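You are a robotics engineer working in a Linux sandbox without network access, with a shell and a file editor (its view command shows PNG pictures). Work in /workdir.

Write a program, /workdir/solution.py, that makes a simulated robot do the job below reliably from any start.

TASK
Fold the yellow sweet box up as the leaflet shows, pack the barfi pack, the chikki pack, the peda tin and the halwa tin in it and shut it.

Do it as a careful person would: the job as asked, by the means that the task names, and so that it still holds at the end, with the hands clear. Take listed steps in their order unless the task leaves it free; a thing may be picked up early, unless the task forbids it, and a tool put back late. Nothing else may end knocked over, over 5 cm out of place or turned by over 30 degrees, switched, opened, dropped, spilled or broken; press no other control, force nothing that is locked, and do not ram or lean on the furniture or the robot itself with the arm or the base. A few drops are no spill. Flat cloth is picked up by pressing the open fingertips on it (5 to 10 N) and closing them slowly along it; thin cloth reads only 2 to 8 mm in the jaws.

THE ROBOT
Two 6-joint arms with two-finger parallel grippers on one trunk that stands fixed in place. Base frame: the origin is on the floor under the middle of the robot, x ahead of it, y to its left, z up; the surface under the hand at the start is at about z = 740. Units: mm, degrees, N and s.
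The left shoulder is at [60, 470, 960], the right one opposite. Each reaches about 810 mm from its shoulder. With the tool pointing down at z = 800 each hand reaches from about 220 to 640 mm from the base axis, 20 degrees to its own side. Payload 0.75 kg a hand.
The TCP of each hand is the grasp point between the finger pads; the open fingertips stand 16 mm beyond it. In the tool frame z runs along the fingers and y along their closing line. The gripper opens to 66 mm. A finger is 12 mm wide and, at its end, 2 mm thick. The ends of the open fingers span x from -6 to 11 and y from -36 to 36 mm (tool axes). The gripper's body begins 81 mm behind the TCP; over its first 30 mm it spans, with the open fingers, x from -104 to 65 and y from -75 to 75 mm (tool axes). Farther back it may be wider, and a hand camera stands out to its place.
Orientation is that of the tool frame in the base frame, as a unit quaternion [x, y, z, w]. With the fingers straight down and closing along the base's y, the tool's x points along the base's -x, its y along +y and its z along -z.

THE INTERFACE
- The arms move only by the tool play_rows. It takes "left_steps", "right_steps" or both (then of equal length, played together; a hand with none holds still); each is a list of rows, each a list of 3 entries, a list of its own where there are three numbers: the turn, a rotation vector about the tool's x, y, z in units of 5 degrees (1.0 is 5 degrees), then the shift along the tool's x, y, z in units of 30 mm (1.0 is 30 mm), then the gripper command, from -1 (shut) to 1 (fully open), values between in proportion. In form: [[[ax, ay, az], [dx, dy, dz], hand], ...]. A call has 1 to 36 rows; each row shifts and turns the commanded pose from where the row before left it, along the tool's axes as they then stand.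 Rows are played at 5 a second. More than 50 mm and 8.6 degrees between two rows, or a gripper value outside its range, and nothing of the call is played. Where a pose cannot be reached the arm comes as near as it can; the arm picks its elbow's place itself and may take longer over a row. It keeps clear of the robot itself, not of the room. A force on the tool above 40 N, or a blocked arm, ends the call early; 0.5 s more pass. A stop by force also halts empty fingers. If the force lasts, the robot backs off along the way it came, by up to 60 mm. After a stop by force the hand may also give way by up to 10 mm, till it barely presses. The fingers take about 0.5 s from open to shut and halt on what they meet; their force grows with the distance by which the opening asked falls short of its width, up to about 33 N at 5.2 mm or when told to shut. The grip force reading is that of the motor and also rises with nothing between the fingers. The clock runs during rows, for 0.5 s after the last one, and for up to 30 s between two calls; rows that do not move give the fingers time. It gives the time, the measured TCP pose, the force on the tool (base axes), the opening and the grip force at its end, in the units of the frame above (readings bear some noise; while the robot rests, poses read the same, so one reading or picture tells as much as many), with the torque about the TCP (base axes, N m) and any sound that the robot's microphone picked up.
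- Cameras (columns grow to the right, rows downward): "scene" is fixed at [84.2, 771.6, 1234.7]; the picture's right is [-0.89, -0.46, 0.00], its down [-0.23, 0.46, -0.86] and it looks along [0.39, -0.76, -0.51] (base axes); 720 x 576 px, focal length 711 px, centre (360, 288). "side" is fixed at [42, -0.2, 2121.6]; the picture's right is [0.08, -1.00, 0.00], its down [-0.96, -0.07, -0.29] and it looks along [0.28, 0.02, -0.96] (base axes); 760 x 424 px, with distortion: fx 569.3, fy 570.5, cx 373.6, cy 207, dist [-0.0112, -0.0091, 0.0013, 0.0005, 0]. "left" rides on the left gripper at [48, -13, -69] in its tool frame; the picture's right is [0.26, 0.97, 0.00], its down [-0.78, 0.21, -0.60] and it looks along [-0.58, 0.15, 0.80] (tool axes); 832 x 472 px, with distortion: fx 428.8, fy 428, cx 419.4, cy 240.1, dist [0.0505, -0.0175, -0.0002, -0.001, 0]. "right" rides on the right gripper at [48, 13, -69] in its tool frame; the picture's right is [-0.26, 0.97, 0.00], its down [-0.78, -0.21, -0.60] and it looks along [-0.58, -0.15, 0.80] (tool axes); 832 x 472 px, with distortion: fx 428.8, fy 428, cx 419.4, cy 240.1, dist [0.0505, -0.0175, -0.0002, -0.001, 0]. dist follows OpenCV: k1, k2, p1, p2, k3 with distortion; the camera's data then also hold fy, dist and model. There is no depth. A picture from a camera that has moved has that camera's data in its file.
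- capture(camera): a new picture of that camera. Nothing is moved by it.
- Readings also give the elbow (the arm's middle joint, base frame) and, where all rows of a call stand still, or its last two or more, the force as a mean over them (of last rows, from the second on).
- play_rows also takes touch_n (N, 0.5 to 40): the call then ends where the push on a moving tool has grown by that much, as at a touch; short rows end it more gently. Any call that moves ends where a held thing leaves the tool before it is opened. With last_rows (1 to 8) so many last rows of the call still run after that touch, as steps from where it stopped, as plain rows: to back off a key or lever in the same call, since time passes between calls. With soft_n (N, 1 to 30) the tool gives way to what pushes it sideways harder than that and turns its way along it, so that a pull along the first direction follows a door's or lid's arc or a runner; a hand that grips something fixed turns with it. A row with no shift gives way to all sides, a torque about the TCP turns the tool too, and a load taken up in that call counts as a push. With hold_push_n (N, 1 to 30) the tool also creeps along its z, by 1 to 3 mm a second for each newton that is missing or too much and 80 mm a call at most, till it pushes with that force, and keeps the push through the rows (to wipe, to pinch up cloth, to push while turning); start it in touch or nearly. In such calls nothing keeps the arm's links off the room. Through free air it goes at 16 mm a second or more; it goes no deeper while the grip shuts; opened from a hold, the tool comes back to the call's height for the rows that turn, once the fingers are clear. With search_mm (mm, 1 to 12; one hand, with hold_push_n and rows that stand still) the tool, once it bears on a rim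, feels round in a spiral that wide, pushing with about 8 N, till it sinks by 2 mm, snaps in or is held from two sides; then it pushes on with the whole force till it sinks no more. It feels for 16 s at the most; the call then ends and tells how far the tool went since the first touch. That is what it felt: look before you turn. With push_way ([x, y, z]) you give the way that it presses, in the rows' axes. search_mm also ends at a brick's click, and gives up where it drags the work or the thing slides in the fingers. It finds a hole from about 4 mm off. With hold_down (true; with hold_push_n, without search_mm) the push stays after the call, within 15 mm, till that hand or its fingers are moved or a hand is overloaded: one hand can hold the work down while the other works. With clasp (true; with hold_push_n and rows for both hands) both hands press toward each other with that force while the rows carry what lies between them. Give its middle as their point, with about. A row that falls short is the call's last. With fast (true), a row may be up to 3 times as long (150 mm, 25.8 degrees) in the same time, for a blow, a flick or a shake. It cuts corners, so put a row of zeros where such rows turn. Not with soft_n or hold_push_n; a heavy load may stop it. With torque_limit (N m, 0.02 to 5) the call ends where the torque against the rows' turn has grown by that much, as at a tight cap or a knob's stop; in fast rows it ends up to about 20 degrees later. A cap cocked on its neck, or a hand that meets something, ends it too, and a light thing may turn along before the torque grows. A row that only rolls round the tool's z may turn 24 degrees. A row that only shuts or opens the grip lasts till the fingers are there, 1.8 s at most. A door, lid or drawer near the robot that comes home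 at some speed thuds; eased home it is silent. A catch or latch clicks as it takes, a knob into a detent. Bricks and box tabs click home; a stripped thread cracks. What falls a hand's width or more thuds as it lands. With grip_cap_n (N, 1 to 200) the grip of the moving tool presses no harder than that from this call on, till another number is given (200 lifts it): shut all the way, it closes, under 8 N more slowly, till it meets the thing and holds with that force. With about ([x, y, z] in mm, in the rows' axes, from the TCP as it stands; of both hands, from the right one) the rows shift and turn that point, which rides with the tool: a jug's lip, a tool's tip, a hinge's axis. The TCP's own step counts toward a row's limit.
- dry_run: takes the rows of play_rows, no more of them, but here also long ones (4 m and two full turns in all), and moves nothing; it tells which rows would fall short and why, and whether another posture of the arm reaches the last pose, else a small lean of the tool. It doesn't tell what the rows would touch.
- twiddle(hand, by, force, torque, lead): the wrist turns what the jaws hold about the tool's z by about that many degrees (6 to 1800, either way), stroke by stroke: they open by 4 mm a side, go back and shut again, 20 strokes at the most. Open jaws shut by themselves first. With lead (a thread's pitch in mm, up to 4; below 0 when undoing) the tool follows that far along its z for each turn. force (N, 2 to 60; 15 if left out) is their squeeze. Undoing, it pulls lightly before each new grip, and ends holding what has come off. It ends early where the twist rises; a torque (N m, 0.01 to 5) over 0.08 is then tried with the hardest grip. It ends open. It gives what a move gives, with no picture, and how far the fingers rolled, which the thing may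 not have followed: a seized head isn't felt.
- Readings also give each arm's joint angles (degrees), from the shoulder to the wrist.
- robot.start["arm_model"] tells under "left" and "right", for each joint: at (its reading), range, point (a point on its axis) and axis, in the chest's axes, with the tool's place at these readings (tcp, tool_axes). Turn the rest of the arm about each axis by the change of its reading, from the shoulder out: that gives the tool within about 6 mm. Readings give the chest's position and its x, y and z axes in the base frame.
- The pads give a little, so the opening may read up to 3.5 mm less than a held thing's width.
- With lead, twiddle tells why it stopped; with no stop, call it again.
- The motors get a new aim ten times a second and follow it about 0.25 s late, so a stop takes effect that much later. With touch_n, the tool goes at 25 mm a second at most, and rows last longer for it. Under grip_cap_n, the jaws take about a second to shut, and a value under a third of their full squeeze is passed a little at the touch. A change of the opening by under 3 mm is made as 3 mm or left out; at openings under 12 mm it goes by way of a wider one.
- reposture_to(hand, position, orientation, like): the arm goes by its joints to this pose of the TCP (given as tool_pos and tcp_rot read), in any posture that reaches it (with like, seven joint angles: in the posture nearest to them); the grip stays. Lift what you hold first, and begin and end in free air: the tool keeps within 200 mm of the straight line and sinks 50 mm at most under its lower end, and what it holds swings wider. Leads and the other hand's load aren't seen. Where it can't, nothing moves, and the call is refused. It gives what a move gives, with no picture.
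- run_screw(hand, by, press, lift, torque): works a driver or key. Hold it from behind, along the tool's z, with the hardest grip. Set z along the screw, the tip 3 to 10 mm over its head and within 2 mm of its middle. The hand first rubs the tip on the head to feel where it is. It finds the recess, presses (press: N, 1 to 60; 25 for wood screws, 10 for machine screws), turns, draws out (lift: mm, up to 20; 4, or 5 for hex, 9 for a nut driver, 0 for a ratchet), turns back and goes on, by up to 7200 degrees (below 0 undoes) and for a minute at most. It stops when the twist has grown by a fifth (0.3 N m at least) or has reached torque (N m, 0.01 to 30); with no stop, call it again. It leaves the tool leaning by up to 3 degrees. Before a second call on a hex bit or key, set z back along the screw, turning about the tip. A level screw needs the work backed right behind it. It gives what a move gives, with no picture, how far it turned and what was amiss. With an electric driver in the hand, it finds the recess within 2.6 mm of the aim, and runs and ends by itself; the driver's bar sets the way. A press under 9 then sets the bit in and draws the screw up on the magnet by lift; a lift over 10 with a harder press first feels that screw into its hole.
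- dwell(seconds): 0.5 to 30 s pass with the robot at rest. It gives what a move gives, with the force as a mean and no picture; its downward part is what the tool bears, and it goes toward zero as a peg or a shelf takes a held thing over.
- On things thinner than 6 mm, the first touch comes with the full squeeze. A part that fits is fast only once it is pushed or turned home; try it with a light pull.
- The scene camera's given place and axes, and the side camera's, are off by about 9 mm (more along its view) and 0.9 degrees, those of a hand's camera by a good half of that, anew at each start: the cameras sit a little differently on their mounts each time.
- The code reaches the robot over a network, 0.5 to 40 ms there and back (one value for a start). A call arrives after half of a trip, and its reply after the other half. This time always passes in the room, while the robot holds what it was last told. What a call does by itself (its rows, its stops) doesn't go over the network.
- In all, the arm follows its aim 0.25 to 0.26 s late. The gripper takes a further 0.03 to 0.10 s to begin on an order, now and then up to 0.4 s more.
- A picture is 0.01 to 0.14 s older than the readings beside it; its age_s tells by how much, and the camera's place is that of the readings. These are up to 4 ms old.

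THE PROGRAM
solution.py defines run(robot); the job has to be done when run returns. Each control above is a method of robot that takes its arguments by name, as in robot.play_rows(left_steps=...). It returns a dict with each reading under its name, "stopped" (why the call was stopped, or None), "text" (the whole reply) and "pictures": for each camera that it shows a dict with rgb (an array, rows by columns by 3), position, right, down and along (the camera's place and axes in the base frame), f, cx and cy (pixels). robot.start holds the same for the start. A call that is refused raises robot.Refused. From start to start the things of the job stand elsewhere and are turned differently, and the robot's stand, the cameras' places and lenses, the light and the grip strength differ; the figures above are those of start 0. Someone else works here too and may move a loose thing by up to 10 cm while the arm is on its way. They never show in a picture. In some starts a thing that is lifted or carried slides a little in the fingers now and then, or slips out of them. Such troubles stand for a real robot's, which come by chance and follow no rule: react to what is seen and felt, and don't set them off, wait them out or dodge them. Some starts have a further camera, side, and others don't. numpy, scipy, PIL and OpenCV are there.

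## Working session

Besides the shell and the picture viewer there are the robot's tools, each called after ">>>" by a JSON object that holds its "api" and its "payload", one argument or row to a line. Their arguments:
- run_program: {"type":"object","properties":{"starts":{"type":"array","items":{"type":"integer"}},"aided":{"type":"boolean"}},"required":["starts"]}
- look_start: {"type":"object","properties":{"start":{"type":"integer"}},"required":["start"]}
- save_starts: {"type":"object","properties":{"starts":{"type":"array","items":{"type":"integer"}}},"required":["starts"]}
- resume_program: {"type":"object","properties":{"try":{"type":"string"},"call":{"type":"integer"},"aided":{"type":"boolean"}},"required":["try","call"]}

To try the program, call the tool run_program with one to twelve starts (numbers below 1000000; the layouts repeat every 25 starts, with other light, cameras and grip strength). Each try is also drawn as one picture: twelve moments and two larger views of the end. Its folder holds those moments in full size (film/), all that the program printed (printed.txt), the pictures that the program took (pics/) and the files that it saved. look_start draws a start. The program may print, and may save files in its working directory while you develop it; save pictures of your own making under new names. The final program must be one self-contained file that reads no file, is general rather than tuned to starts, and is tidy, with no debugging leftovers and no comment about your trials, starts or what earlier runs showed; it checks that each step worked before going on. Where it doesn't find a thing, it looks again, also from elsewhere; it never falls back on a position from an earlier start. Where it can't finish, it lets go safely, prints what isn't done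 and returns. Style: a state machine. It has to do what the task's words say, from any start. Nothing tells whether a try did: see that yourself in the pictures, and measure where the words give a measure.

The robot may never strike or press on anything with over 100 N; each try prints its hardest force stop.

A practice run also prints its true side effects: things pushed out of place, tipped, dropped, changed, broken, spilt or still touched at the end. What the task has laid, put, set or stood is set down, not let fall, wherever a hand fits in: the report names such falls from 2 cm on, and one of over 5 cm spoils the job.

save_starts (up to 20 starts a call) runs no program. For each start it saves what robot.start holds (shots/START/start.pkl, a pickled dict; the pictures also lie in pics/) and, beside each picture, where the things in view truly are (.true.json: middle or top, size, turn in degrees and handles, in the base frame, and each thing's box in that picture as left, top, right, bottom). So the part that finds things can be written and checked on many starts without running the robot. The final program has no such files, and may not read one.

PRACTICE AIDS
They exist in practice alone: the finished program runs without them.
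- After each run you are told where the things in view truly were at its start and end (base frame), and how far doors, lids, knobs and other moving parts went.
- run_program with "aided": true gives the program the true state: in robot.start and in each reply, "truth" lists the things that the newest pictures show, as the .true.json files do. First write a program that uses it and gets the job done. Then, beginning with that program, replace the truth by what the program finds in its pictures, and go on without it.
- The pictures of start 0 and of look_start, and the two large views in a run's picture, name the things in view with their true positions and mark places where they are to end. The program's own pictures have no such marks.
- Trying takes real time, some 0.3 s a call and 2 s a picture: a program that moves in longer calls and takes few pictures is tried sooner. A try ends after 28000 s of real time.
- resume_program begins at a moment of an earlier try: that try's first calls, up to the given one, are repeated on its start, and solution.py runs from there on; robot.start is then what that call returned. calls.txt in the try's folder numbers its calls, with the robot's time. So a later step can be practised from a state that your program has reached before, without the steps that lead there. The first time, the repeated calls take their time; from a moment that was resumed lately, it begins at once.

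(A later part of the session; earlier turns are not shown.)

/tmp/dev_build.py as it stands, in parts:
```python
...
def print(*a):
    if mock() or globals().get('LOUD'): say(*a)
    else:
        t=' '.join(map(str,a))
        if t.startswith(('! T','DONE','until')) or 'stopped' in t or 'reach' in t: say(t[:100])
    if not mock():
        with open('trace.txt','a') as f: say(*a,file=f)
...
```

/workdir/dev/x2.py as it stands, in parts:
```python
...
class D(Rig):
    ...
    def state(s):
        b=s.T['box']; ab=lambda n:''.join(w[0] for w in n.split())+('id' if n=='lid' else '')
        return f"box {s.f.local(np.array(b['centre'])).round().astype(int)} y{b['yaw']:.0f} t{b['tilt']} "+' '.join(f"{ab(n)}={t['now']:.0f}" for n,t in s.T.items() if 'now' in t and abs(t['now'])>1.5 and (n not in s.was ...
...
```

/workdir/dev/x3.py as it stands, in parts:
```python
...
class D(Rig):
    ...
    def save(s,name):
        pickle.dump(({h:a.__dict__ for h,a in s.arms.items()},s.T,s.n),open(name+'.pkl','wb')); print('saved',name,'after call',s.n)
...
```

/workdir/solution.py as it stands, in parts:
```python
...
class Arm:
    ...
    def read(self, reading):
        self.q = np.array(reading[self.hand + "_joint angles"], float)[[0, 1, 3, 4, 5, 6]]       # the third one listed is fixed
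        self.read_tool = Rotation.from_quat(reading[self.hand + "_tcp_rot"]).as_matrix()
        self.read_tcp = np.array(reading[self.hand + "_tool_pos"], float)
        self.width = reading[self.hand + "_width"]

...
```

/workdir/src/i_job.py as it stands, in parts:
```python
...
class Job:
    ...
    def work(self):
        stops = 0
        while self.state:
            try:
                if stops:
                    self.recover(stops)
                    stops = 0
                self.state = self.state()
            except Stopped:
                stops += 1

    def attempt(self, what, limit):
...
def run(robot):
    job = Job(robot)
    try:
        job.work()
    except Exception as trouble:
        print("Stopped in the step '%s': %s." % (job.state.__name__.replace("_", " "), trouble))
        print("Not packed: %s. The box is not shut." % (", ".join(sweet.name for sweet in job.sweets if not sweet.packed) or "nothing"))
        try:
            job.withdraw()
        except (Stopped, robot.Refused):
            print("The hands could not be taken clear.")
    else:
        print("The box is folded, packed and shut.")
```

>>> {"api": "run_program", "payload": {
  "starts": [200,201,202,203,204,205]
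}}

```text
start 200: the program ran to its end; ended at 1432 s after 568 calls; force stops 0; side effects: none; picture: runs/152_start200/film.png
truly, at the start (base frame, mm): yellow sweet box middle [383.0, 48.0, 741.0], turned 24.0 degrees; barfi pack middle [463.0, -405.0, 751.0], turned -125.0 degrees; yellow sweet box inside top [382.0, 50.0, 743.0], turned 24.0 degrees; chikki pack middle [467.0, -297.0, 750.0], turned -106.0 degrees; peda tin middle [728.0, 275.0, 751.0], turned 142.0 degrees; halwa tin middle [440.0, 388.0, 751.0], turned -7.0 degrees; yellow sweet box inner wall middle [446.0, -93.0, 741.0], turned to -0.0 degrees (shut 90.0, open 0.0); yellow sweet box left front ear middle [325.0, -85.0, 741.0], turned to -0.0 degrees (shut 90.0, open 0.0); yellow sweet box wall top middle [435.0, -67.0, 741.0], turned to -0.0 degrees (shut 90.0, open 0.0); yellow sweet box front wall middle [423.0, -41.0, 741.0], turned to -0.0 degrees (shut 90.0, open 0.0); yellow sweet box lid middle [306.0, 221.0, 741.0], turned to -0.0 degrees (shut 90.0, open 0.0); yellow sweet box right lid wing middle [392.0, 263.0, 741.0], turned to 0.0 degrees (shut 90.0, open 0.0); yellow sweet box back wall middle [343.0, 137.0, 741.0], turned to -0.0 degrees (shut 90.0, open 0.0); yellow sweet box right back ear middle [441.0, 180.0, 741.0], turned to 0.0 degrees (shut 90.0, open 0.0); yellow sweet box lid flap middle [270.0, 300.0, 741.0], turned to 0.0 degrees (shut 90.0, open 0.0); yellow sweet box left lid wing middle [217.0, 184.0, 741.0], turned to 0.0 degrees (shut 90.0, open 0.0)
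truly, at the end (base frame, mm): yellow sweet box middle [375.0, 8.0, 741.0], turned -1.0 degrees; barfi pack middle [408.0, -11.0, 754.0], turned 178.0 degrees; yellow sweet box inside top [375.0, 10.0, 743.0], turned -1.0 degrees; chikki pack middle [337.0, -9.0, 753.0], turned 178.0 degrees; peda tin middle [406.0, 42.0, 754.0], turned 143.0 degrees; halwa tin middle [343.0, 45.0, 754.0], turned -8.0 degrees; yellow sweet box wall top middle [374.0, -60.0, 793.0], turned to 86.6 degrees (shut 90.0, open 0.0); yellow sweet box back wall middle [376.0, 81.0, 767.0], turned to 87.5 degrees (shut 90.0, open 0.0); yellow sweet box front wall middle [374.0, -64.0, 767.0], turned to 89.5 degrees (shut 90.0, open 0.0); yellow sweet box left back ear middle [323.0, 78.0, 767.0], turned to 89.4 degrees (shut 90.0, open 0.0); yellow sweet box right back ear middle [429.0, 76.0, 767.0], turned to 89.4 degrees (shut 90.0, open 0.0); yellow sweet box right front ear middle [426.0, -61.0, 767.0], turned to 89.6 degrees (shut 90.0, open 0.0); yellow sweet box inner wall middle [374.0, -57.0, 768.0], turned to 93.6 degrees (shut 90.0, open 0.0); yellow sweet box lid flap middle [374.0, -52.0, 772.0], turned to 86.3 degrees (shut 90.0, open 0.0); yellow sweet box left front ear middle [321.0, -59.0, 767.0], turned to 89.6 degrees (shut 90.0, open 0.0); yellow sweet box lid middle [375.0, 15.0, 793.0], turned to 92.3 degrees (shut 90.0, open 0.0)
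truly, parts that move: yellow sweet box inner wall turns from 90 (shut) to 0 (open) degrees: -0 at the start, -0 to 132.9 on the way, 93.6 at the end; yellow sweet box left front ear turns from 90 (shut) to 0 (open) degrees: -0 at the start, -64.1 to 172 on the way, 89.6 at the end; yellow sweet box wall top turns from 90 (shut) to 0 (open) degrees: -0 at the start, -0 to 90.6 on the way, 86.6 at the end; yellow sweet box front wall turns from 90 (shut) to 0 (open) degrees: -0 at the start, -0.2 to 90.6 on the way, 89.5 at the end; yellow sweet box lid turns from 90 (shut) to 0 (open) degrees: -0 at the start, -1.2 to 94.7 on the way, 92.3 at the end; yellow sweet box right lid wing turns from 90 (shut) to 0 (open) degrees: 0 at the start, 0 to 169.7 on the way, 96 at the end; yellow sweet box back wall turns from 90 (shut) to 0 (open) degrees: -0 at the start, -0.2 to 90.5 on the way, 87.5 at the end; yellow sweet box right back ear turns from 90 (shut) to 0 (open) degrees: 0 at the start, -31 to 172 on the way, 89.4 at the end
The box is folded, packed and shut.

start 201: the program ran to its end; ended at 1545 s after 611 calls; force stops 0; side effects: none; picture: runs/152_start201/film.png
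truly, at the start (base frame, mm): yellow sweet box middle [462.0, -43.0, 741.0], turned -178.0 degrees; barfi pack middle [406.0, -399.0, 751.0], turned 127.0 degrees; yellow sweet box inside top [462.0, -45.0, 743.0], turned -178.0 degrees; chikki pack middle [589.0, -343.0, 750.0], turned -156.0 degrees; peda tin middle [383.0, 247.0, 751.0], turned 31.0 degrees; halwa tin middle [471.0, 318.0, 751.0], turned -122.0 degrees; yellow sweet box right front ear middle [352.0, 51.0, 741.0], turned to -0.0 degrees (shut 90.0, open 0.0); yellow sweet box inner wall middle [458.0, 111.0, 741.0], turned to -0.0 degrees (shut 90.0, open 0.0); yellow sweet box wall top middle [458.0, 83.0, 741.0], turned to -0.0 degrees (shut 90.0, open 0.0); yellow sweet box front wall middle [459.0, 54.0, 741.0], turned to -0.0 degrees (shut 90.0, open 0.0); yellow sweet box right side middle [355.0, -46.0, 741.0], turned to -0.0 degrees (shut 90.0, open 0.0); yellow sweet box right lid wing middle [371.0, -238.0, 741.0], turned to 0.0 degrees (shut 90.0, open 0.0); yellow sweet box lid middle [467.0, -233.0, 741.0], turned to 0.0 degrees (shut 90.0, open 0.0); yellow sweet box lid flap middle [469.0, -320.0, 741.0], turned to 0.0 degrees (shut 90.0, open 0.0); yellow sweet box right back ear middle [357.0, -143.0, 741.0], turned to 0.0 degrees (shut 90.0, open 0.0); yellow sweet box back wall middle [464.0, -141.0, 741.0], turned to -0.0 degrees (shut 90.0, open 0.0)
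truly, at the end (base frame, mm): yellow sweet box middle [372.0, -9.0, 741.0], turned 180.0 degrees; barfi pack middle [405.0, 7.0, 754.0], turned -180.0 degrees; yellow sweet box inside top [372.0, -10.0, 743.0], turned 180.0 degrees; peda tin middle [406.0, -44.0, 754.0], turned 33.0 degrees; halwa tin middle [343.0, -47.0, 754.0], turned -122.0 degrees; yellow sweet box back wall middle [372.0, -81.0, 767.0], turned to 87.5 degrees (shut 90.0, open 0.0); yellow sweet box wall top middle [373.0, 60.0, 793.0], turned to 85.1 degrees (shut 90.0, open 0.0); yellow sweet box left back ear middle [425.0, -77.0, 767.0], turned to 89.4 degrees (shut 90.0, open 0.0); yellow sweet box right back ear middle [319.0, -77.0, 767.0], turned to 89.4 degrees (shut 90.0, open 0.0); yellow sweet box front wall middle [373.0, 63.0, 767.0], turned to 89.5 degrees (shut 90.0, open 0.0); yellow sweet box inner wall middle [373.0, 57.0, 768.0], turned to 95.2 degrees (shut 90.0, open 0.0); yellow sweet box left front ear middle [425.0, 60.0, 767.0], turned to 89.6 degrees (shut 90.0, open 0.0); yellow sweet box lid flap middle [373.0, 52.0, 771.0], turned to 85.9 degrees (shut 90.0, open 0.0); yellow sweet box right front ear middle [320.0, 60.0, 767.0], turned to 89.6 degrees (shut 90.0, open 0.0); yellow sweet box lid middle [372.0, -16.0, 792.0], turned to 92.5 degrees (shut 90.0, open 0.0); yellow sweet box left lid wing middle [447.0, -13.0, 773.0], turned to 97.8 degrees (shut 90.0, open 0.0)
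truly, parts that move: yellow sweet box right front ear turns from 90 (shut) to 0 (open) degrees: -0 at the start, -66.4 to 172 on the way, 89.6 at the end; yellow sweet box inner wall turns from 90 (shut) to 0 (open) degrees: -0 at the start, -0 to 132.3 on the way, 95.2 at the end; yellow sweet box wall top turns from 90 (shut) to 0 (open) degrees: -0 at the start, -0 to 89.7 on the way, 85.1 at the end; yellow sweet box front wall turns from 90 (shut) to 0 (open) degrees: -0 at the start, -0.2 to 90.5 on the way, 89.5 at the end; yellow sweet box right side turns from 90 (shut) to 0 (open) degrees: -0 at the start, -0 to 157.2 on the way, 89.2 at the end; yellow sweet box right lid wing turns from 90 (shut) to 0 (open) degrees: 0 at the start, 0 to 162.8 on the way, 91.7 at the end; yellow sweet box lid turns from 90 (shut) to 0 (open) degrees: 0 at the start, -0.9 to 92.6 on the way, 92.5 at the end; yellow sweet box lid flap turns from 90 (shut) to 0 (open) degrees: 0 at the start, 0 to 111.4 on the way, 85.9 at the end
The box is folded, packed and shut.

start 202: the program ran to its end; ended at 1481 s after 583 calls; force stops 0; side effects: none; picture: runs/152_start202/film.png
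truly, at the start (base frame, mm): yellow sweet box middle [481.0, -45.0, 741.0], turned -2.0 degrees; barfi pack middle [458.0, -296.0, 751.0], turned -58.0 degrees; yellow sweet box inside top [481.0, -43.0, 743.0], turned -2.0 degrees; chikki pack middle [691.0, -195.0, 750.0], turned -165.0 degrees; peda tin middle [585.0, 444.0, 751.0], turned 37.0 degrees; halwa tin middle [490.0, 383.0, 751.0], turned 15.0 degrees; yellow sweet box left front ear middle [371.0, -139.0, 741.0], turned to -0.0 degrees (shut 90.0, open 0.0); yellow sweet box left side middle [374.0, -41.0, 741.0], turned to -0.0 degrees (shut 90.0, open 0.0); yellow sweet box front wall middle [478.0, -142.0, 741.0], turned to -0.0 degrees (shut 90.0, open 0.0); yellow sweet box left back ear middle [377.0, 55.0, 741.0], turned to 0.0 degrees (shut 90.0, open 0.0); yellow sweet box wall top middle [477.0, -171.0, 741.0], turned to -0.0 degrees (shut 90.0, open 0.0); yellow sweet box inner wall middle [476.0, -199.0, 741.0], turned to -0.0 degrees (shut 90.0, open 0.0); yellow sweet box back wall middle [484.0, 52.0, 741.0], turned to -0.0 degrees (shut 90.0, open 0.0); yellow sweet box left lid wing middle [391.0, 151.0, 741.0], turned to 0.0 degrees (shut 90.0, open 0.0); yellow sweet box right front ear middle [585.0, -146.0, 741.0], turned to -0.0 degrees (shut 90.0, open 0.0); yellow sweet box right side middle [588.0, -48.0, 741.0], turned to -0.0 degrees (shut 90.0, open 0.0)
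truly, at the end (base frame, mm): yellow sweet box middle [373.0, 7.0, 741.0], turned 1.0 degrees; barfi pack middle [408.0, -8.0, 754.0], turned 1.0 degrees; yellow sweet box inside top [373.0, 8.0, 743.0], turned 1.0 degrees; chikki pack middle [337.0, -11.0, 753.0], turned -179.0 degrees; peda tin middle [410.0, 40.0, 754.0], turned 37.0 degrees; halwa tin middle [344.0, 44.0, 754.0], turned 16.0 degrees; yellow sweet box back wall middle [372.0, 79.0, 767.0], turned to 87.7 degrees (shut 90.0, open 0.0); yellow sweet box wall top middle [374.0, -62.0, 793.0], turned to 87.8 degrees (shut 90.0, open 0.0); yellow sweet box right back ear middle [425.0, 76.0, 767.0], turned to 89.5 degrees (shut 90.0, open 0.0); yellow sweet box left back ear middle [319.0, 74.0, 767.0], turned to 89.5 degrees (shut 90.0, open 0.0); yellow sweet box front wall middle [374.0, -65.0, 767.0], turned to 89.4 degrees (shut 90.0, open 0.0); yellow sweet box inner wall middle [374.0, -58.0, 768.0], turned to 91.5 degrees (shut 90.0, open 0.0); yellow sweet box left front ear middle [322.0, -63.0, 767.0], turned to 89.6 degrees (shut 90.0, open 0.0); yellow sweet box right front ear middle [426.0, -61.0, 767.0], turned to 89.6 degrees (shut 90.0, open 0.0); yellow sweet box lid flap middle [374.0, -54.0, 766.0], turned to 84.9 degrees (shut 90.0, open 0.0); yellow sweet box lid middle [373.0, 14.0, 789.0], turned to 94.8 degrees (shut 90.0, open 0.0)
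truly, parts that move: yellow sweet box left front ear turns from 90 (shut) to 0 (open) degrees: -0 at the start, -63.8 to 170 on the way, 89.6 at the end; yellow sweet box left side turns from 90 (shut) to 0 (open) degrees: -0 at the start, -0 to 156.4 on the way, 89.6 at the end; yellow sweet box front wall turns from 90 (shut) to 0 (open) degrees: -0 at the start, -0.2 to 90.6 on the way, 89.4 at the end; yellow sweet box left back ear turns from 90 (shut) to 0 (open) degrees: 0 at the start, -63.8 to 172 on the way, 89.5 at the end; yellow sweet box wall top turns from 90 (shut) to 0 (open) degrees: -0 at the start, -0 to 93.2 on the way, 87.8 at the end; yellow sweet box inner wall turns from 90 (shut) to 0 (open) degrees: -0 at the start, -0 to 138.4 on the way, 91.5 at the end; yellow sweet box back wall turns from 90 (shut) to 0 (open) degrees: -0 at the start, -0.8 to 90.5 on the way, 87.7 at the end; yellow sweet box left lid wing turns from 90 (shut) to 0 (open) degrees: 0 at the start, 0 to 163.8 on the way, 91.3 at the end
The box is folded, packed and shut.

start 203: the program ran to its end; ended at 1388 s after 549 calls; force stops 0; side effects: none; picture: runs/152_start203/film.png
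truly, at the start (base frame, mm): yellow sweet box middle [423.0, 17.0, 741.0], turned 31.0 degrees; barfi pack middle [414.0, -289.0, 751.0], turned -146.0 degrees; yellow sweet box inside top [422.0, 19.0, 743.0], turned 31.0 degrees; chikki pack middle [588.0, -298.0, 750.0], turned -83.0 degrees; peda tin middle [430.0, 363.0, 751.0], turned -12.0 degrees; halwa tin middle [621.0, 384.0, 751.0], turned 40.0 degrees; yellow sweet box left front ear middle [381.0, -121.0, 741.0], turned to -0.0 degrees (shut 90.0, open 0.0); yellow sweet box front wall middle [473.0, -66.0, 741.0], turned to -0.0 degrees (shut 90.0, open 0.0); yellow sweet box lid middle [326.0, 180.0, 741.0], turned to -0.0 degrees (shut 90.0, open 0.0); yellow sweet box wall top middle [487.0, -91.0, 741.0], turned to -0.0 degrees (shut 90.0, open 0.0); yellow sweet box back wall middle [373.0, 101.0, 741.0], turned to -0.0 degrees (shut 90.0, open 0.0); yellow sweet box right lid wing middle [407.0, 232.0, 741.0], turned to 0.0 degrees (shut 90.0, open 0.0); yellow sweet box left side middle [331.0, -38.0, 741.0], turned to -0.0 degrees (shut 90.0, open 0.0); yellow sweet box inner wall middle [502.0, -116.0, 741.0], turned to -0.0 degrees (shut 90.0, open 0.0); yellow sweet box right back ear middle [465.0, 155.0, 741.0], turned to 0.0 degrees (shut 90.0, open 0.0); yellow sweet box lid flap middle [281.0, 255.0, 741.0], turned to 0.0 degrees (shut 90.0, open 0.0)
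truly, at the end (base frame, mm): yellow sweet box middle [377.0, 13.0, 741.0], turned 0.0 degrees; barfi pack middle [414.0, -3.0, 754.0], turned 179.0 degrees; yellow sweet box inside top [377.0, 14.0, 743.0], turned 0.0 degrees; chikki pack middle [338.0, -6.0, 753.0], turned 0.0 degrees; peda tin middle [412.0, 50.0, 754.0], turned -11.0 degrees; halwa tin middle [349.0, 48.0, 754.0], turned 40.0 degrees; yellow sweet box back wall middle [377.0, 85.0, 767.0], turned to 87.7 degrees (shut 90.0, open 0.0); yellow sweet box right back ear middle [430.0, 81.0, 767.0], turned to 89.7 degrees (shut 90.0, open 0.0); yellow sweet box left back ear middle [324.0, 81.0, 767.0], turned to 89.6 degrees (shut 90.0, open 0.0); yellow sweet box wall top middle [377.0, -56.0, 793.0], turned to 81.4 degrees (shut 90.0, open 0.0); yellow sweet box front wall middle [377.0, -59.0, 767.0], turned to 89.5 degrees (shut 90.0, open 0.0); yellow sweet box inner wall middle [377.0, -52.0, 768.0], turned to 97.7 degrees (shut 90.0, open 0.0); yellow sweet box right front ear middle [430.0, -56.0, 767.0], turned to 89.6 degrees (shut 90.0, open 0.0); yellow sweet box left front ear middle [325.0, -56.0, 767.0], turned to 89.6 degrees (shut 90.0, open 0.0); yellow sweet box lid flap middle [377.0, -47.0, 766.0], turned to 85.3 degrees (shut 90.0, open 0.0); yellow sweet box lid middle [377.0, 20.0, 790.0], turned to 94.4 degrees (shut 90.0, open 0.0)
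truly, parts that move: yellow sweet box left front ear turns from 90 (shut) to 0 (open) degrees: -0 at the start, -71.7 to 172 on the way, 89.6 at the end; yellow sweet box front wall turns from 90 (shut) to 0 (open) degrees: -0 at the start, -0.2 to 90.5 on the way, 89.5 at the end; yellow sweet box lid turns from 90 (shut) to 0 (open) degrees: -0 at the start, -1.4 to 94.5 on the way, 94.4 at the end; yellow sweet box wall top turns from 90 (shut) to 0 (open) degrees: -0 at the start, -0 to 85.7 on the way, 81.4 at the end; yellow sweet box back wall turns from 90 (shut) to 0 (open) degrees: -0 at the start, -0.4 to 90.5 on the way, 87.7 at the end; yellow sweet box right lid wing turns from 90 (shut) to 0 (open) degrees: 0 at the start, 0 to 172 on the way, 94.7 at the end; yellow sweet box left side turns from 90 (shut) to 0 (open) degrees: -0 at the start, -0 to 158.8 on the way, 88.9 at the end; yellow sweet box inner wall turns from 90 (shut) to 0 (open) degrees: -0 at the start, -0 to 131.9 on the way, 97.7 at the end
The box is folded, packed and shut.

start 204: the program ran to its end; ended at 1502 s after 593 calls; force stops 0; side effects: none; picture: runs/152_start204/film.png
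truly, at the start (base frame, mm): yellow sweet box middle [381.0, -28.0, 741.0], turned 13.0 degrees; barfi pack middle [377.0, -422.0, 751.0], turned -134.0 degrees; yellow sweet box inside top [381.0, -26.0, 743.0], turned 13.0 degrees; chikki pack middle [495.0, -452.0, 750.0], turned -146.0 degrees; peda tin middle [536.0, 279.0, 751.0], turned -115.0 degrees; halwa tin middle [580.0, 379.0, 751.0], turned -88.0 degrees; yellow sweet box left back ear middle [255.0, 42.0, 741.0], turned to 0.0 degrees (shut 90.0, open 0.0); yellow sweet box left lid wing middle [243.0, 137.0, 741.0], turned to 0.0 degrees (shut 90.0, open 0.0); yellow sweet box inner wall middle [417.0, -178.0, 741.0], turned to -0.0 degrees (shut 90.0, open 0.0); yellow sweet box back wall middle [359.0, 67.0, 741.0], turned to -0.0 degrees (shut 90.0, open 0.0); yellow sweet box wall top middle [410.0, -150.0, 741.0], turned to -0.0 degrees (shut 90.0, open 0.0); yellow sweet box lid middle [338.0, 157.0, 741.0], turned to -0.0 degrees (shut 90.0, open 0.0); yellow sweet box left front ear middle [300.0, -147.0, 741.0], turned to -0.0 degrees (shut 90.0, open 0.0); yellow sweet box front wall middle [404.0, -122.0, 741.0], turned to -0.0 degrees (shut 90.0, open 0.0); yellow sweet box left side middle [277.0, -52.0, 741.0], turned to -0.0 degrees (shut 90.0, open 0.0); yellow sweet box lid flap middle [318.0, 242.0, 741.0], turned to 0.0 degrees (shut 90.0, open 0.0)
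truly, at the end (base frame, mm): yellow sweet box middle [376.0, 9.0, 741.0], turned 2.0 degrees; barfi pack middle [412.0, -7.0, 754.0], turned -178.0 degrees; yellow sweet box inside top [376.0, 10.0, 743.0], turned 2.0 degrees; chikki pack middle [339.0, -11.0, 753.0], turned -180.0 degrees; peda tin middle [406.0, 47.0, 754.0], turned -114.0 degrees; halwa tin middle [343.0, 46.0, 754.0], turned -87.0 degrees; yellow sweet box wall top middle [378.0, -60.0, 793.0], turned to 84.4 degrees (shut 90.0, open 0.0); yellow sweet box back wall middle [374.0, 81.0, 767.0], turned to 87.5 degrees (shut 90.0, open 0.0); yellow sweet box right back ear middle [427.0, 79.0, 767.0], turned to 89.4 degrees (shut 90.0, open 0.0); yellow sweet box front wall middle [378.0, -63.0, 767.0], turned to 89.5 degrees (shut 90.0, open 0.0); yellow sweet box left back ear middle [321.0, 75.0, 767.0], turned to 89.4 degrees (shut 90.0, open 0.0); yellow sweet box inner wall middle [378.0, -56.0, 768.0], turned to 94.8 degrees (shut 90.0, open 0.0); yellow sweet box left front ear middle [326.0, -61.0, 767.0], turned to 89.6 degrees (shut 90.0, open 0.0); yellow sweet box lid flap middle [378.0, -52.0, 773.0], turned to 87.7 degrees (shut 90.0, open 0.0); yellow sweet box right front ear middle [431.0, -58.0, 767.0], turned to 89.6 degrees (shut 90.0, open 0.0); yellow sweet box lid middle [376.0, 16.0, 793.0], turned to 92.0 degrees (shut 90.0, open 0.0)
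truly, parts that move: yellow sweet box left back ear turns from 90 (shut) to 0 (open) degrees: 0 at the start, -68 to 172 on the way, 89.4 at the end; yellow sweet box left lid wing turns from 90 (shut) to 0 (open) degrees: 0 at the start, 0 to 158.7 on the way, 92.6 at the end; yellow sweet box inner wall turns from 90 (shut) to 0 (open) degrees: -0 at the start, -0 to 132.8 on the way, 94.8 at the end; yellow sweet box back wall turns from 90 (shut) to 0 (open) degrees: -0 at the start, -0.8 to 90.5 on the way, 87.5 at the end; yellow sweet box wall top turns from 90 (shut) to 0 (open) degrees: -0 at the start, -0 to 89.9 on the way, 84.4 at the end; yellow sweet box lid turns from 90 (shut) to 0 (open) degrees: -0 at the start, -1.1 to 92.1 on the way, 92 at the end; yellow sweet box left front ear turns from 90 (shut) to 0 (open) degrees: -0 at the start, -68.1 to 172 on the way, 89.6 at the end; yellow sweet box front wall turns from 90 (shut) to 0 (open) degrees: -0 at the start, -0.2 to 90.6 on the way, 89.5 at the end
The box is folded, packed and shut.

start 205: the program ran to its end; ended at 1486 s after 580 calls; force stops 0; side effects: none; picture: runs/152_start205/film.png
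truly, at the start (base frame, mm): yellow sweet box middle [418.0, 35.0, 741.0], turned -30.0 degrees; barfi pack middle [331.0, -399.0, 751.0], turned -109.0 degrees; yellow sweet box inside top [418.0, 36.0, 743.0], turned -30.0 degrees; chikki pack middle [494.0, -307.0, 750.0], turned 118.0 degrees; peda tin middle [520.0, 355.0, 751.0], turned -73.0 degrees; halwa tin middle [342.0, 288.0, 751.0], turned -138.0 degrees; yellow sweet box inner wall middle [340.0, -99.0, 741.0], turned to -0.0 degrees (shut 90.0, open 0.0); yellow sweet box wall top middle [354.0, -75.0, 741.0], turned to -0.0 degrees (shut 90.0, open 0.0); yellow sweet box right front ear middle [461.0, -103.0, 741.0], turned to -0.0 degrees (shut 90.0, open 0.0); yellow sweet box front wall middle [369.0, -50.0, 741.0], turned to -0.0 degrees (shut 90.0, open 0.0); yellow sweet box left side middle [325.0, 88.0, 741.0], turned to -0.0 degrees (shut 90.0, open 0.0); yellow sweet box right side middle [510.0, -19.0, 741.0], turned to -0.0 degrees (shut 90.0, open 0.0); yellow sweet box left back ear middle [373.0, 172.0, 741.0], turned to 0.0 degrees (shut 90.0, open 0.0); yellow sweet box left front ear middle [276.0, 4.0, 741.0], turned to -0.0 degrees (shut 90.0, open 0.0); yellow sweet box back wall middle [466.0, 119.0, 741.0], turned to -0.0 degrees (shut 90.0, open 0.0); yellow sweet box left lid wing middle [431.0, 249.0, 741.0], turned to 0.0 degrees (shut 90.0, open 0.0)
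truly, at the end (base frame, mm): yellow sweet box middle [371.0, 8.0, 741.0], turned 0.0 degrees; barfi pack middle [410.0, -9.0, 754.0], turned -180.0 degrees; yellow sweet box inside top [371.0, 9.0, 743.0], turned 0.0 degrees; chikki pack middle [335.0, -10.0, 753.0], turned -179.0 degrees; peda tin middle [406.0, 41.0, 754.0], turned -73.0 degrees; halwa tin middle [342.0, 43.0, 754.0], turned -138.0 degrees; yellow sweet box back wall middle [371.0, 80.0, 767.0], turned to 87.5 degrees (shut 90.0, open 0.0); yellow sweet box wall top middle [372.0, -61.0, 793.0], turned to 86.5 degrees (shut 90.0, open 0.0); yellow sweet box right back ear middle [424.0, 77.0, 767.0], turned to 89.4 degrees (shut 90.0, open 0.0); yellow sweet box left back ear middle [318.0, 76.0, 767.0], turned to 89.5 degrees (shut 90.0, open 0.0); yellow sweet box front wall middle [372.0, -64.0, 767.0], turned to 89.4 degrees (shut 90.0, open 0.0); yellow sweet box right front ear middle [424.0, -60.0, 767.0], turned to 89.6 degrees (shut 90.0, open 0.0); yellow sweet box inner wall middle [372.0, -57.0, 768.0], turned to 92.7 degrees (shut 90.0, open 0.0); yellow sweet box lid flap middle [372.0, -52.0, 772.0], turned to 87.3 degrees (shut 90.0, open 0.0); yellow sweet box left front ear middle [320.0, -61.0, 767.0], turned to 89.6 degrees (shut 90.0, open 0.0); yellow sweet box lid middle [371.0, 15.0, 793.0], turned to 92.4 degrees (shut 90.0, open 0.0)
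truly, parts that move: yellow sweet box inner wall turns from 90 (shut) to 0 (open) degrees: -0 at the start, -0 to 136.5 on the way, 92.7 at the end; yellow sweet box wall top turns from 90 (shut) to 0 (open) degrees: -0 at the start, -0 to 91.9 on the way, 86.5 at the end; yellow sweet box right front ear turns from 90 (shut) to 0 (open) degrees: -0 at the start, -30.6 to 172 on the way, 89.6 at the end; yellow sweet box front wall turns from 90 (shut) to 0 (open) degrees: -0 at the start, -0.2 to 90.6 on the way, 89.4 at the end; yellow sweet box left side turns from 90 (shut) to 0 (open) degrees: -0 at the start, -0 to 158.2 on the way, 90 at the end; yellow sweet box right side turns from 90 (shut) to 0 (open) degrees: -0 at the start, -0 to 147.5 on the way, 89.4 at the end; yellow sweet box left back ear turns from 90 (shut) to 0 (open) degrees: 0 at the start, -69.7 to 166.9 on the way, 89.5 at the end; yellow sweet box left front ear turns from 90 (shut) to 0 (open) degrees: -0 at the start, -69.7 to 171.7 on the way, 89.6 at the end
The box is folded, packed and shut.
```

View /workdir/runs/152_start201/film.png

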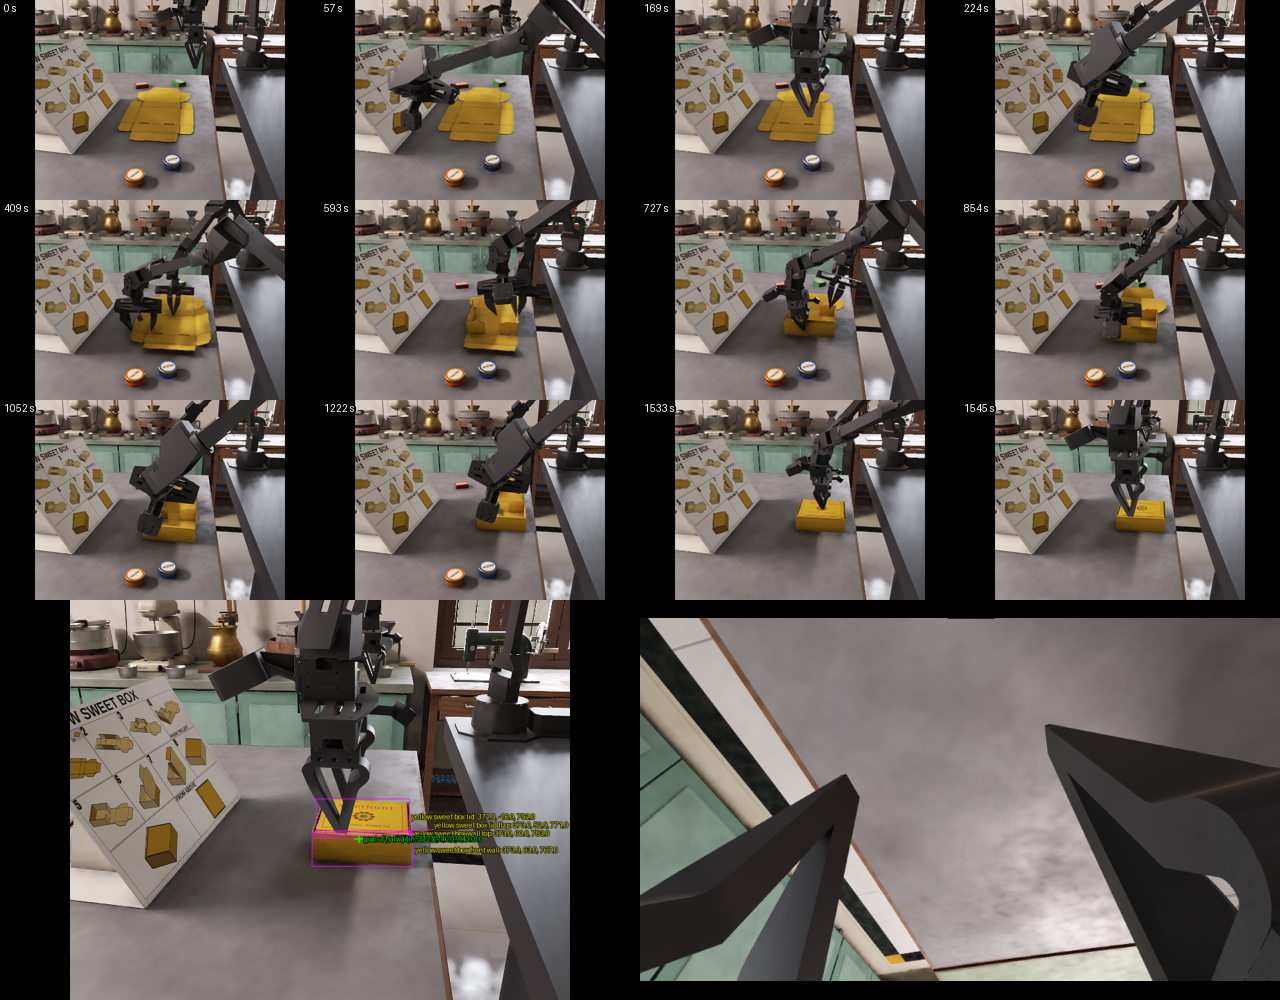

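```bash
cd /workdir; ls runs/152_start201 runs/152_start201/film; ls runs/152_start201/pics | tail -20; tail -5 runs/152_start201/calls.txt | cut -c1-200; grep -il "stopped" runs/152_start20*/calls.txt
```

```text
runs/152_start201:
calls.txt
film
film.png
pics
printed.txt
solution.py

runs/152_start201/film:
00_0s.png
01_57s.png
02_169s.png
03_224s.png
04_409s.png
05_593s.png
06_727s.png
07_854s.png
08_1052s.png
09_1222s.png
10_1533s.png
11_1545s.png
596_right.json
596_right.png
599_left.json
599_left.png
605_left.json
605_left.png
616_left.json
616_left.png
617_right.json
617_right.png
618_scene.json
618_scene.png
621_right.json
621_right.png
648_left.json
648_left.png
649_right.json
649_right.png
650_scene.json
650_scene.png
607 1539.9 s play_rows
608 1539.9 s capture
609 1540.0 s capture
610 1540.0 s capture
611 1544.9 s play_rows
```

```bash
cd /workdir; python3 - <<'E'
from PIL import Image
ims=[Image.open('runs/152_start201/pics/%s.png'%n).convert('RGB') for n in ('616_left','617_right','648_left','649_right')]
o=Image.new('RGB',(1248,708))
for k,i in enumerate(ims): o.paste(i.resize((624,354)),(624*(k%2),354*(k//2)))
o.save('v/chk.png')
E
head -3 runs/152_start201/calls.txt; awk '{print $4}' runs/152_start201/calls.txt | sort | uniq -c
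```

```text
1 5.4 s play_rows
2 6.2 s reposture_to
3 6.9 s reposture_to
    149 capture
     16 dwell
    442 play_rows
      4 reposture_to
```

View /workdir/v/chk.png

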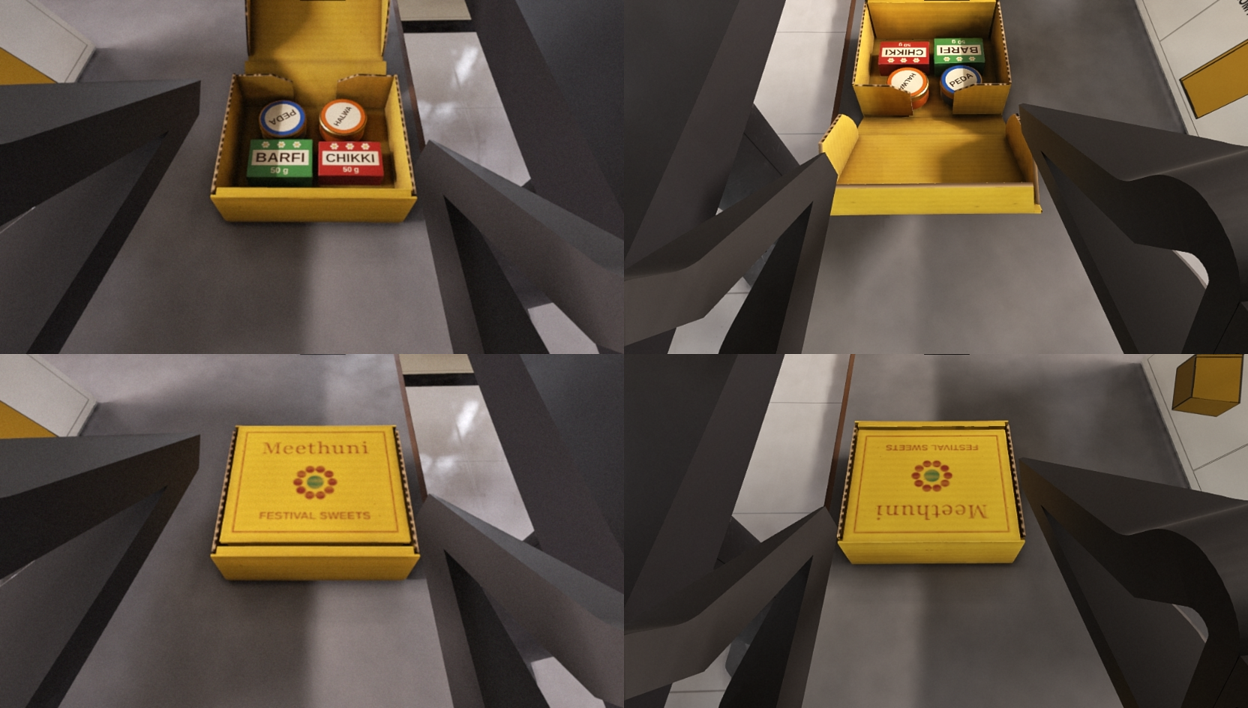

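```bash
cd /workdir; python3 - <<'E'
def sub(f,a,b):
    s=open(f).read(); assert s.count(a)==1,(f,a,s.count(a)); open(f,'w').write(s.replace(a,b))
sub('src/i_job.py','''            except Stopped:
                stops += 1
''','''            except Stopped as reason:
                print("Starting the step '%s' over: %s" % (self.step(), reason))
                stops += 1

    def step(self):
        return self.state.__name__.replace("_", " ")
''')
sub('src/i_job.py','''(job.state.__name__.replace("_", " "), trouble))''','''(job.step(), trouble))''')
E
cat src/*.py > solution.py; python3 -m py_compile solution.py; cp -r src /tmp/src_153
```

```text
(no output)
```

>>> {"api": "run_program", "payload": {
  "starts": [206,207,208,209,210,211,212,213,214,215]
}}

```text
start 206: the program ran to its end; ended at 1459 s after 588 calls; force stops 0; side effects: none; picture: runs/153_start206/film.png
truly, at the start (base frame, mm): yellow sweet box middle [452.0, -90.0, 741.0], turned 28.0 degrees; barfi pack middle [431.0, -435.0, 751.0], turned -175.0 degrees; yellow sweet box inside top [451.0, -89.0, 743.0], turned 28.0 degrees; chikki pack middle [326.0, -334.0, 750.0], turned 68.0 degrees; peda tin middle [360.0, 347.0, 751.0], turned -160.0 degrees; halwa tin middle [334.0, 253.0, 751.0], turned 147.0 degrees; yellow sweet box lid middle [363.0, 76.0, 741.0], turned to 0.0 degrees (shut 90.0, open 0.0); yellow sweet box left lid wing middle [276.0, 33.0, 741.0], turned to 0.0 degrees (shut 90.0, open 0.0); yellow sweet box back wall middle [406.0, -5.0, 741.0], turned to -0.0 degrees (shut 90.0, open 0.0); yellow sweet box lid flap middle [321.0, 153.0, 741.0], turned to 0.0 degrees (shut 90.0, open 0.0); yellow sweet box left back ear middle [312.0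, -56.0, 741.0], turned to 0.0 degrees (shut 90.0, open 0.0); yellow sweet box right lid wing middle [446.0, 125.0, 741.0], turned to 0.0 degrees (shut 90.0, open 0.0); yellow sweet box right back ear middle [501.0, 45.0, 741.0], turned to 0.0 degrees (shut 90.0, open 0.0); yellow sweet box left front ear middle [404.0, -227.0, 741.0], turned to -0.0 degrees (shut 90.0, open 0.0); yellow sweet box left side middle [358.0, -141.0, 741.0], turned to -0.0 degrees (shut 90.0, open 0.0); yellow sweet box front wall middle [498.0, -176.0, 741.0], turned to -0.0 degrees (shut 90.0, open 0.0)
truly, at the end (base frame, mm): yellow sweet box middle [372.0, 19.0, 741.0], turned 1.0 degrees; barfi pack middle [403.0, 2.0, 754.0], turned -180.0 degrees; chikki pack middle [337.0, 2.0, 753.0], turned 1.0 degrees; peda tin middle [409.0, 50.0, 754.0], turned -162.0 degrees; yellow sweet box back wall middle [371.0, 92.0, 767.0], turned to 87.5 degrees (shut 90.0, open 0.0); yellow sweet box right back ear middle [424.0, 89.0, 767.0], turned to 89.4 degrees (shut 90.0, open 0.0); yellow sweet box left back ear middle [318.0, 87.0, 767.0], turned to 89.4 degrees (shut 90.0, open 0.0); yellow sweet box wall top middle [374.0, -49.0, 793.0], turned to 87.1 degrees (shut 90.0, open 0.0); yellow sweet box front wall middle [374.0, -53.0, 767.0], turned to 89.5 degrees (shut 90.0, open 0.0); yellow sweet box inner wall middle [374.0, -46.0, 768.0], turned to 93.3 degrees (shut 90.0, open 0.0); yellow sweet box right front ear middle [426.0, -48.0, 767.0], turned to 89.6 degrees (shut 90.0, open 0.0); yellow sweet box lid flap middle [374.0, -42.0, 772.0], turned to 86.3 degrees (shut 90.0, open 0.0); yellow sweet box left front ear middle [321.0, -50.0, 767.0], turned to 89.6 degrees (shut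 90.0, open 0.0); yellow sweet box lid middle [372.0, 26.0, 793.0], turned to 92.2 degrees (shut 90.0, open 0.0); yellow sweet box right lid wing middle [448.0, 25.0, 774.0], turned to 94.3 degrees (shut 90.0, open 0.0); yellow sweet box left lid wing middle [297.0, 22.0, 774.0], turned to 94.9 degrees (shut 90.0, open 0.0)
truly, parts that move: yellow sweet box lid turns from 90 (shut) to 0 (open) degrees: 0 at the start, -1 to 92.3 on the way, 92.2 at the end; yellow sweet box left lid wing turns from 90 (shut) to 0 (open) degrees: 0 at the start, 0 to 163.1 on the way, 94.9 at the end; yellow sweet box back wall turns from 90 (shut) to 0 (open) degrees: -0 at the start, -0.3 to 90.5 on the way, 87.5 at the end; yellow sweet box lid flap turns from 90 (shut) to 0 (open) degrees: 0 at the start, 0 to 112.2 on the way, 86.3 at the end; yellow sweet box left back ear turns from 90 (shut) to 0 (open) degrees: 0 at the start, -65.4 to 172 on the way, 89.4 at the end; yellow sweet box right lid wing turns from 90 (shut) to 0 (open) degrees: 0 at the start, 0 to 171.5 on the way, 94.3 at the end; yellow sweet box right back ear turns from 90 (shut) to 0 (open) degrees: 0 at the start, -29.1 to 172 on the way, 89.4 at the end; yellow sweet box left front ear turns from 90 (shut) to 0 (open) degrees: -0 at the start, -65.4 to 172 on the way, 89.6 at the end
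Starting the step 'fold sides' over: a pose was out of reach
Starting the step 'fold sides' over: a pose was out of reach
The box is folded, packed and shut.

start 207: the program ran to its end; ended at 1494 s after 587 calls; force stops 0; side effects: none; picture: runs/153_start207/film.png
truly, at the start (base frame, mm): yellow sweet box middle [424.0, -110.0, 741.0], turned 0.0 degrees; barfi pack middle [273.0, -371.0, 751.0], turned 83.0 degrees; yellow sweet box inside top [424.0, -109.0, 743.0], turned 0.0 degrees; chikki pack middle [479.0, -457.0, 750.0], turned -19.0 degrees; peda tin middle [383.0, 248.0, 751.0], turned -97.0 degrees; halwa tin middle [255.0, 262.0, 751.0], turned -158.0 degrees; yellow sweet box inner wall middle [423.0, -265.0, 741.0], turned to -0.0 degrees (shut 90.0, open 0.0); yellow sweet box left lid wing middle [329.0, 83.0, 741.0], turned to 0.0 degrees (shut 90.0, open 0.0); yellow sweet box left back ear middle [318.0, -13.0, 741.0], turned to 0.0 degrees (shut 90.0, open 0.0); yellow sweet box wall top middle [423.0, -237.0, 741.0], turned to -0.0 degrees (shut 90.0, open 0.0); yellow sweet box lid middle [425.0, 79.0, 741.0], turned to 0.0 degrees (shut 90.0, open 0.0); yellow sweet box back wall middle [425.0, -13.0, 741.0], turned to -0.0 degrees (shut 90.0, open 0.0); yellow sweet box front wall middle [423.0, -208.0, 741.0], turned to -0.0 degrees (shut 90.0, open 0.0); yellow sweet box right front ear middle [530.0, -209.0, 741.0], turned to -0.0 degrees (shut 90.0, open 0.0); yellow sweet box lid flap middle [426.0, 166.0, 741.0], turned to 0.0 degrees (shut 90.0, open 0.0); yellow sweet box left side middle [317.0, -110.0, 741.0], turned to -0.0 degrees (shut 90.0, open 0.0)
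truly, at the end (base frame, mm): yellow sweet box middle [374.0, 6.0, 741.0], turned 1.0 degrees; barfi pack middle [410.0, -10.0, 754.0], turned 1.0 degrees; yellow sweet box inside top [374.0, 8.0, 743.0], turned 1.0 degrees; chikki pack middle [338.0, -11.0, 753.0], turned 1.0 degrees; peda tin middle [407.0, 38.0, 754.0], turned -96.0 degrees; halwa tin middle [341.0, 42.0, 754.0], turned -157.0 degrees; yellow sweet box wall top middle [375.0, -62.0, 793.0], turned to 89.8 degrees (shut 90.0, open 0.0); yellow sweet box back wall middle [373.0, 79.0, 767.0], turned to 87.6 degrees (shut 90.0, open 0.0); yellow sweet box right back ear middle [426.0, 76.0, 767.0], turned to 89.5 degrees (shut 90.0, open 0.0); yellow sweet box front wall middle [375.0, -66.0, 767.0], turned to 89.5 degrees (shut 90.0, open 0.0); yellow sweet box left back ear middle [320.0, 74.0, 767.0], turned to 89.4 degrees (shut 90.0, open 0.0); yellow sweet box inner wall middle [375.0, -59.0, 767.0], turned to 90.5 degrees (shut 90.0, open 0.0); yellow sweet box right front ear middle [427.0, -61.0, 767.0], turned to 89.6 degrees (shut 90.0, open 0.0); yellow sweet box left front ear middle [323.0, -63.0, 767.0], turned to 89.6 degrees (shut 90.0, open 0.0); yellow sweet box lid flap middle [375.0, -54.0, 768.0], turned to 84.7 degrees (shut 90.0, open 0.0); yellow sweet box lid middle [374.0, 13.0, 791.0], turned to 93.8 degrees (shut 90.0, open 0.0)
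truly, parts that move: yellow sweet box inner wall turns from 90 (shut) to 0 (open) degrees: -0 at the start, -0 to 121.3 on the way, 90.5 at the end; yellow sweet box left lid wing turns from 90 (shut) to 0 (open) degrees: 0 at the start, 0 to 163.5 on the way, 91.5 at the end; yellow sweet box left back ear turns from 90 (shut) to 0 (open) degrees: 0 at the start, -69.3 to 172 on the way, 89.4 at the end; yellow sweet box wall top turns from 90 (shut) to 0 (open) degrees: -0 at the start, -0 to 94.1 on the way, 89.8 at the end; yellow sweet box lid turns from 90 (shut) to 0 (open) degrees: 0 at the start, -1 to 94.1 on the way, 93.8 at the end; yellow sweet box back wall turns from 90 (shut) to 0 (open) degrees: -0 at the start, -1.8 to 90.5 on the way, 87.6 at the end; yellow sweet box front wall turns from 90 (shut) to 0 (open) degrees: -0 at the start, -0.2 to 90.5 on the way, 89.5 at the end; yellow sweet box right front ear turns from 90 (shut) to 0 (open) degrees: -0 at the start, -75.1 to 172 on the way, 89.6 at the end
The box is folded, packed and shut.

start 208: the program ran to its end; ended at 1387 s after 532 calls; force stops 0; side effects: none; picture: runs/153_start208/film.png
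truly, at the start (base frame, mm): yellow sweet box middle [423.0, -68.0, 741.0], turned 0.0 degrees; barfi pack middle [489.0, -401.0, 751.0], turned -99.0 degrees; yellow sweet box inside top [423.0, -66.0, 743.0], turned 0.0 degrees; chikki pack middle [600.0, -330.0, 750.0], turned 40.0 degrees; peda tin middle [649.0, 301.0, 751.0], turned 93.0 degrees; halwa tin middle [472.0, 346.0, 751.0], turned -29.0 degrees; yellow sweet box left front ear middle [316.0, -166.0, 741.0], turned to -0.0 degrees (shut 90.0, open 0.0); yellow sweet box left lid wing middle [326.0, 124.0, 741.0], turned to 0.0 degrees (shut 90.0, open 0.0); yellow sweet box inner wall middle [423.0, -223.0, 741.0], turned to -0.0 degrees (shut 90.0, open 0.0); yellow sweet box wall top middle [423.0, -194.0, 741.0], turned to -0.0 degrees (shut 90.0, open 0.0); yellow sweet box front wall middle [423.0, -165.0, 741.0], turned to -0.0 degrees (shut 90.0, open 0.0); yellow sweet box left back ear middle [316.0, 28.0, 741.0], turned to 0.0 degrees (shut 90.0, open 0.0); yellow sweet box lid middle [422.0, 121.0, 741.0], turned to 0.0 degrees (shut 90.0, open 0.0); yellow sweet box back wall middle [423.0, 29.0, 741.0], turned to -0.0 degrees (shut 90.0, open 0.0); yellow sweet box lid flap middle [422.0, 209.0, 741.0], turned to 0.0 degrees (shut 90.0, open 0.0); yellow sweet box left side middle [316.0, -68.0, 741.0], turned to -0.0 degrees (shut 90.0, open 0.0)
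truly, at the end (base frame, mm): yellow sweet box middle [382.0, 4.0, 741.0], turned 0.0 degrees; barfi pack middle [415.0, -12.0, 754.0], turned 180.0 degrees; yellow sweet box inside top [382.0, 6.0, 743.0], turned 0.0 degrees; chikki pack middle [344.0, -15.0, 753.0], turned 0.0 degrees; peda tin middle [413.0, 44.0, 754.0], turned 153.0 degrees; halwa tin middle [350.0, 40.0, 754.0], turned -28.0 degrees; yellow sweet box back wall middle [381.0, 77.0, 767.0], turned to 87.5 degrees (shut 90.0, open 0.0); yellow sweet box wall top middle [382.0, -65.0, 793.0], turned to 88.6 degrees (shut 90.0, open 0.0); yellow sweet box right back ear middle [434.0, 73.0, 767.0], turned to 89.4 degrees (shut 90.0, open 0.0); yellow sweet box left back ear middle [328.0, 72.0, 767.0], turned to 89.4 degrees (shut 90.0, open 0.0); yellow sweet box front wall middle [382.0, -68.0, 767.0], turned to 89.5 degrees (shut 90.0, open 0.0); yellow sweet box inner wall middle [382.0, -61.0, 767.0], turned to 91.8 degrees (shut 90.0, open 0.0); yellow sweet box left front ear middle [330.0, -65.0, 767.0], turned to 89.6 degrees (shut 90.0, open 0.0); yellow sweet box right front ear middle [435.0, -64.0, 767.0], turned to 89.6 degrees (shut 90.0, open 0.0); yellow sweet box lid flap middle [382.0, -57.0, 771.0], turned to 85.9 degrees (shut 90.0, open 0.0); yellow sweet box lid middle [382.0, 11.0, 792.0], turned to 92.6 degrees (shut 90.0, open 0.0)
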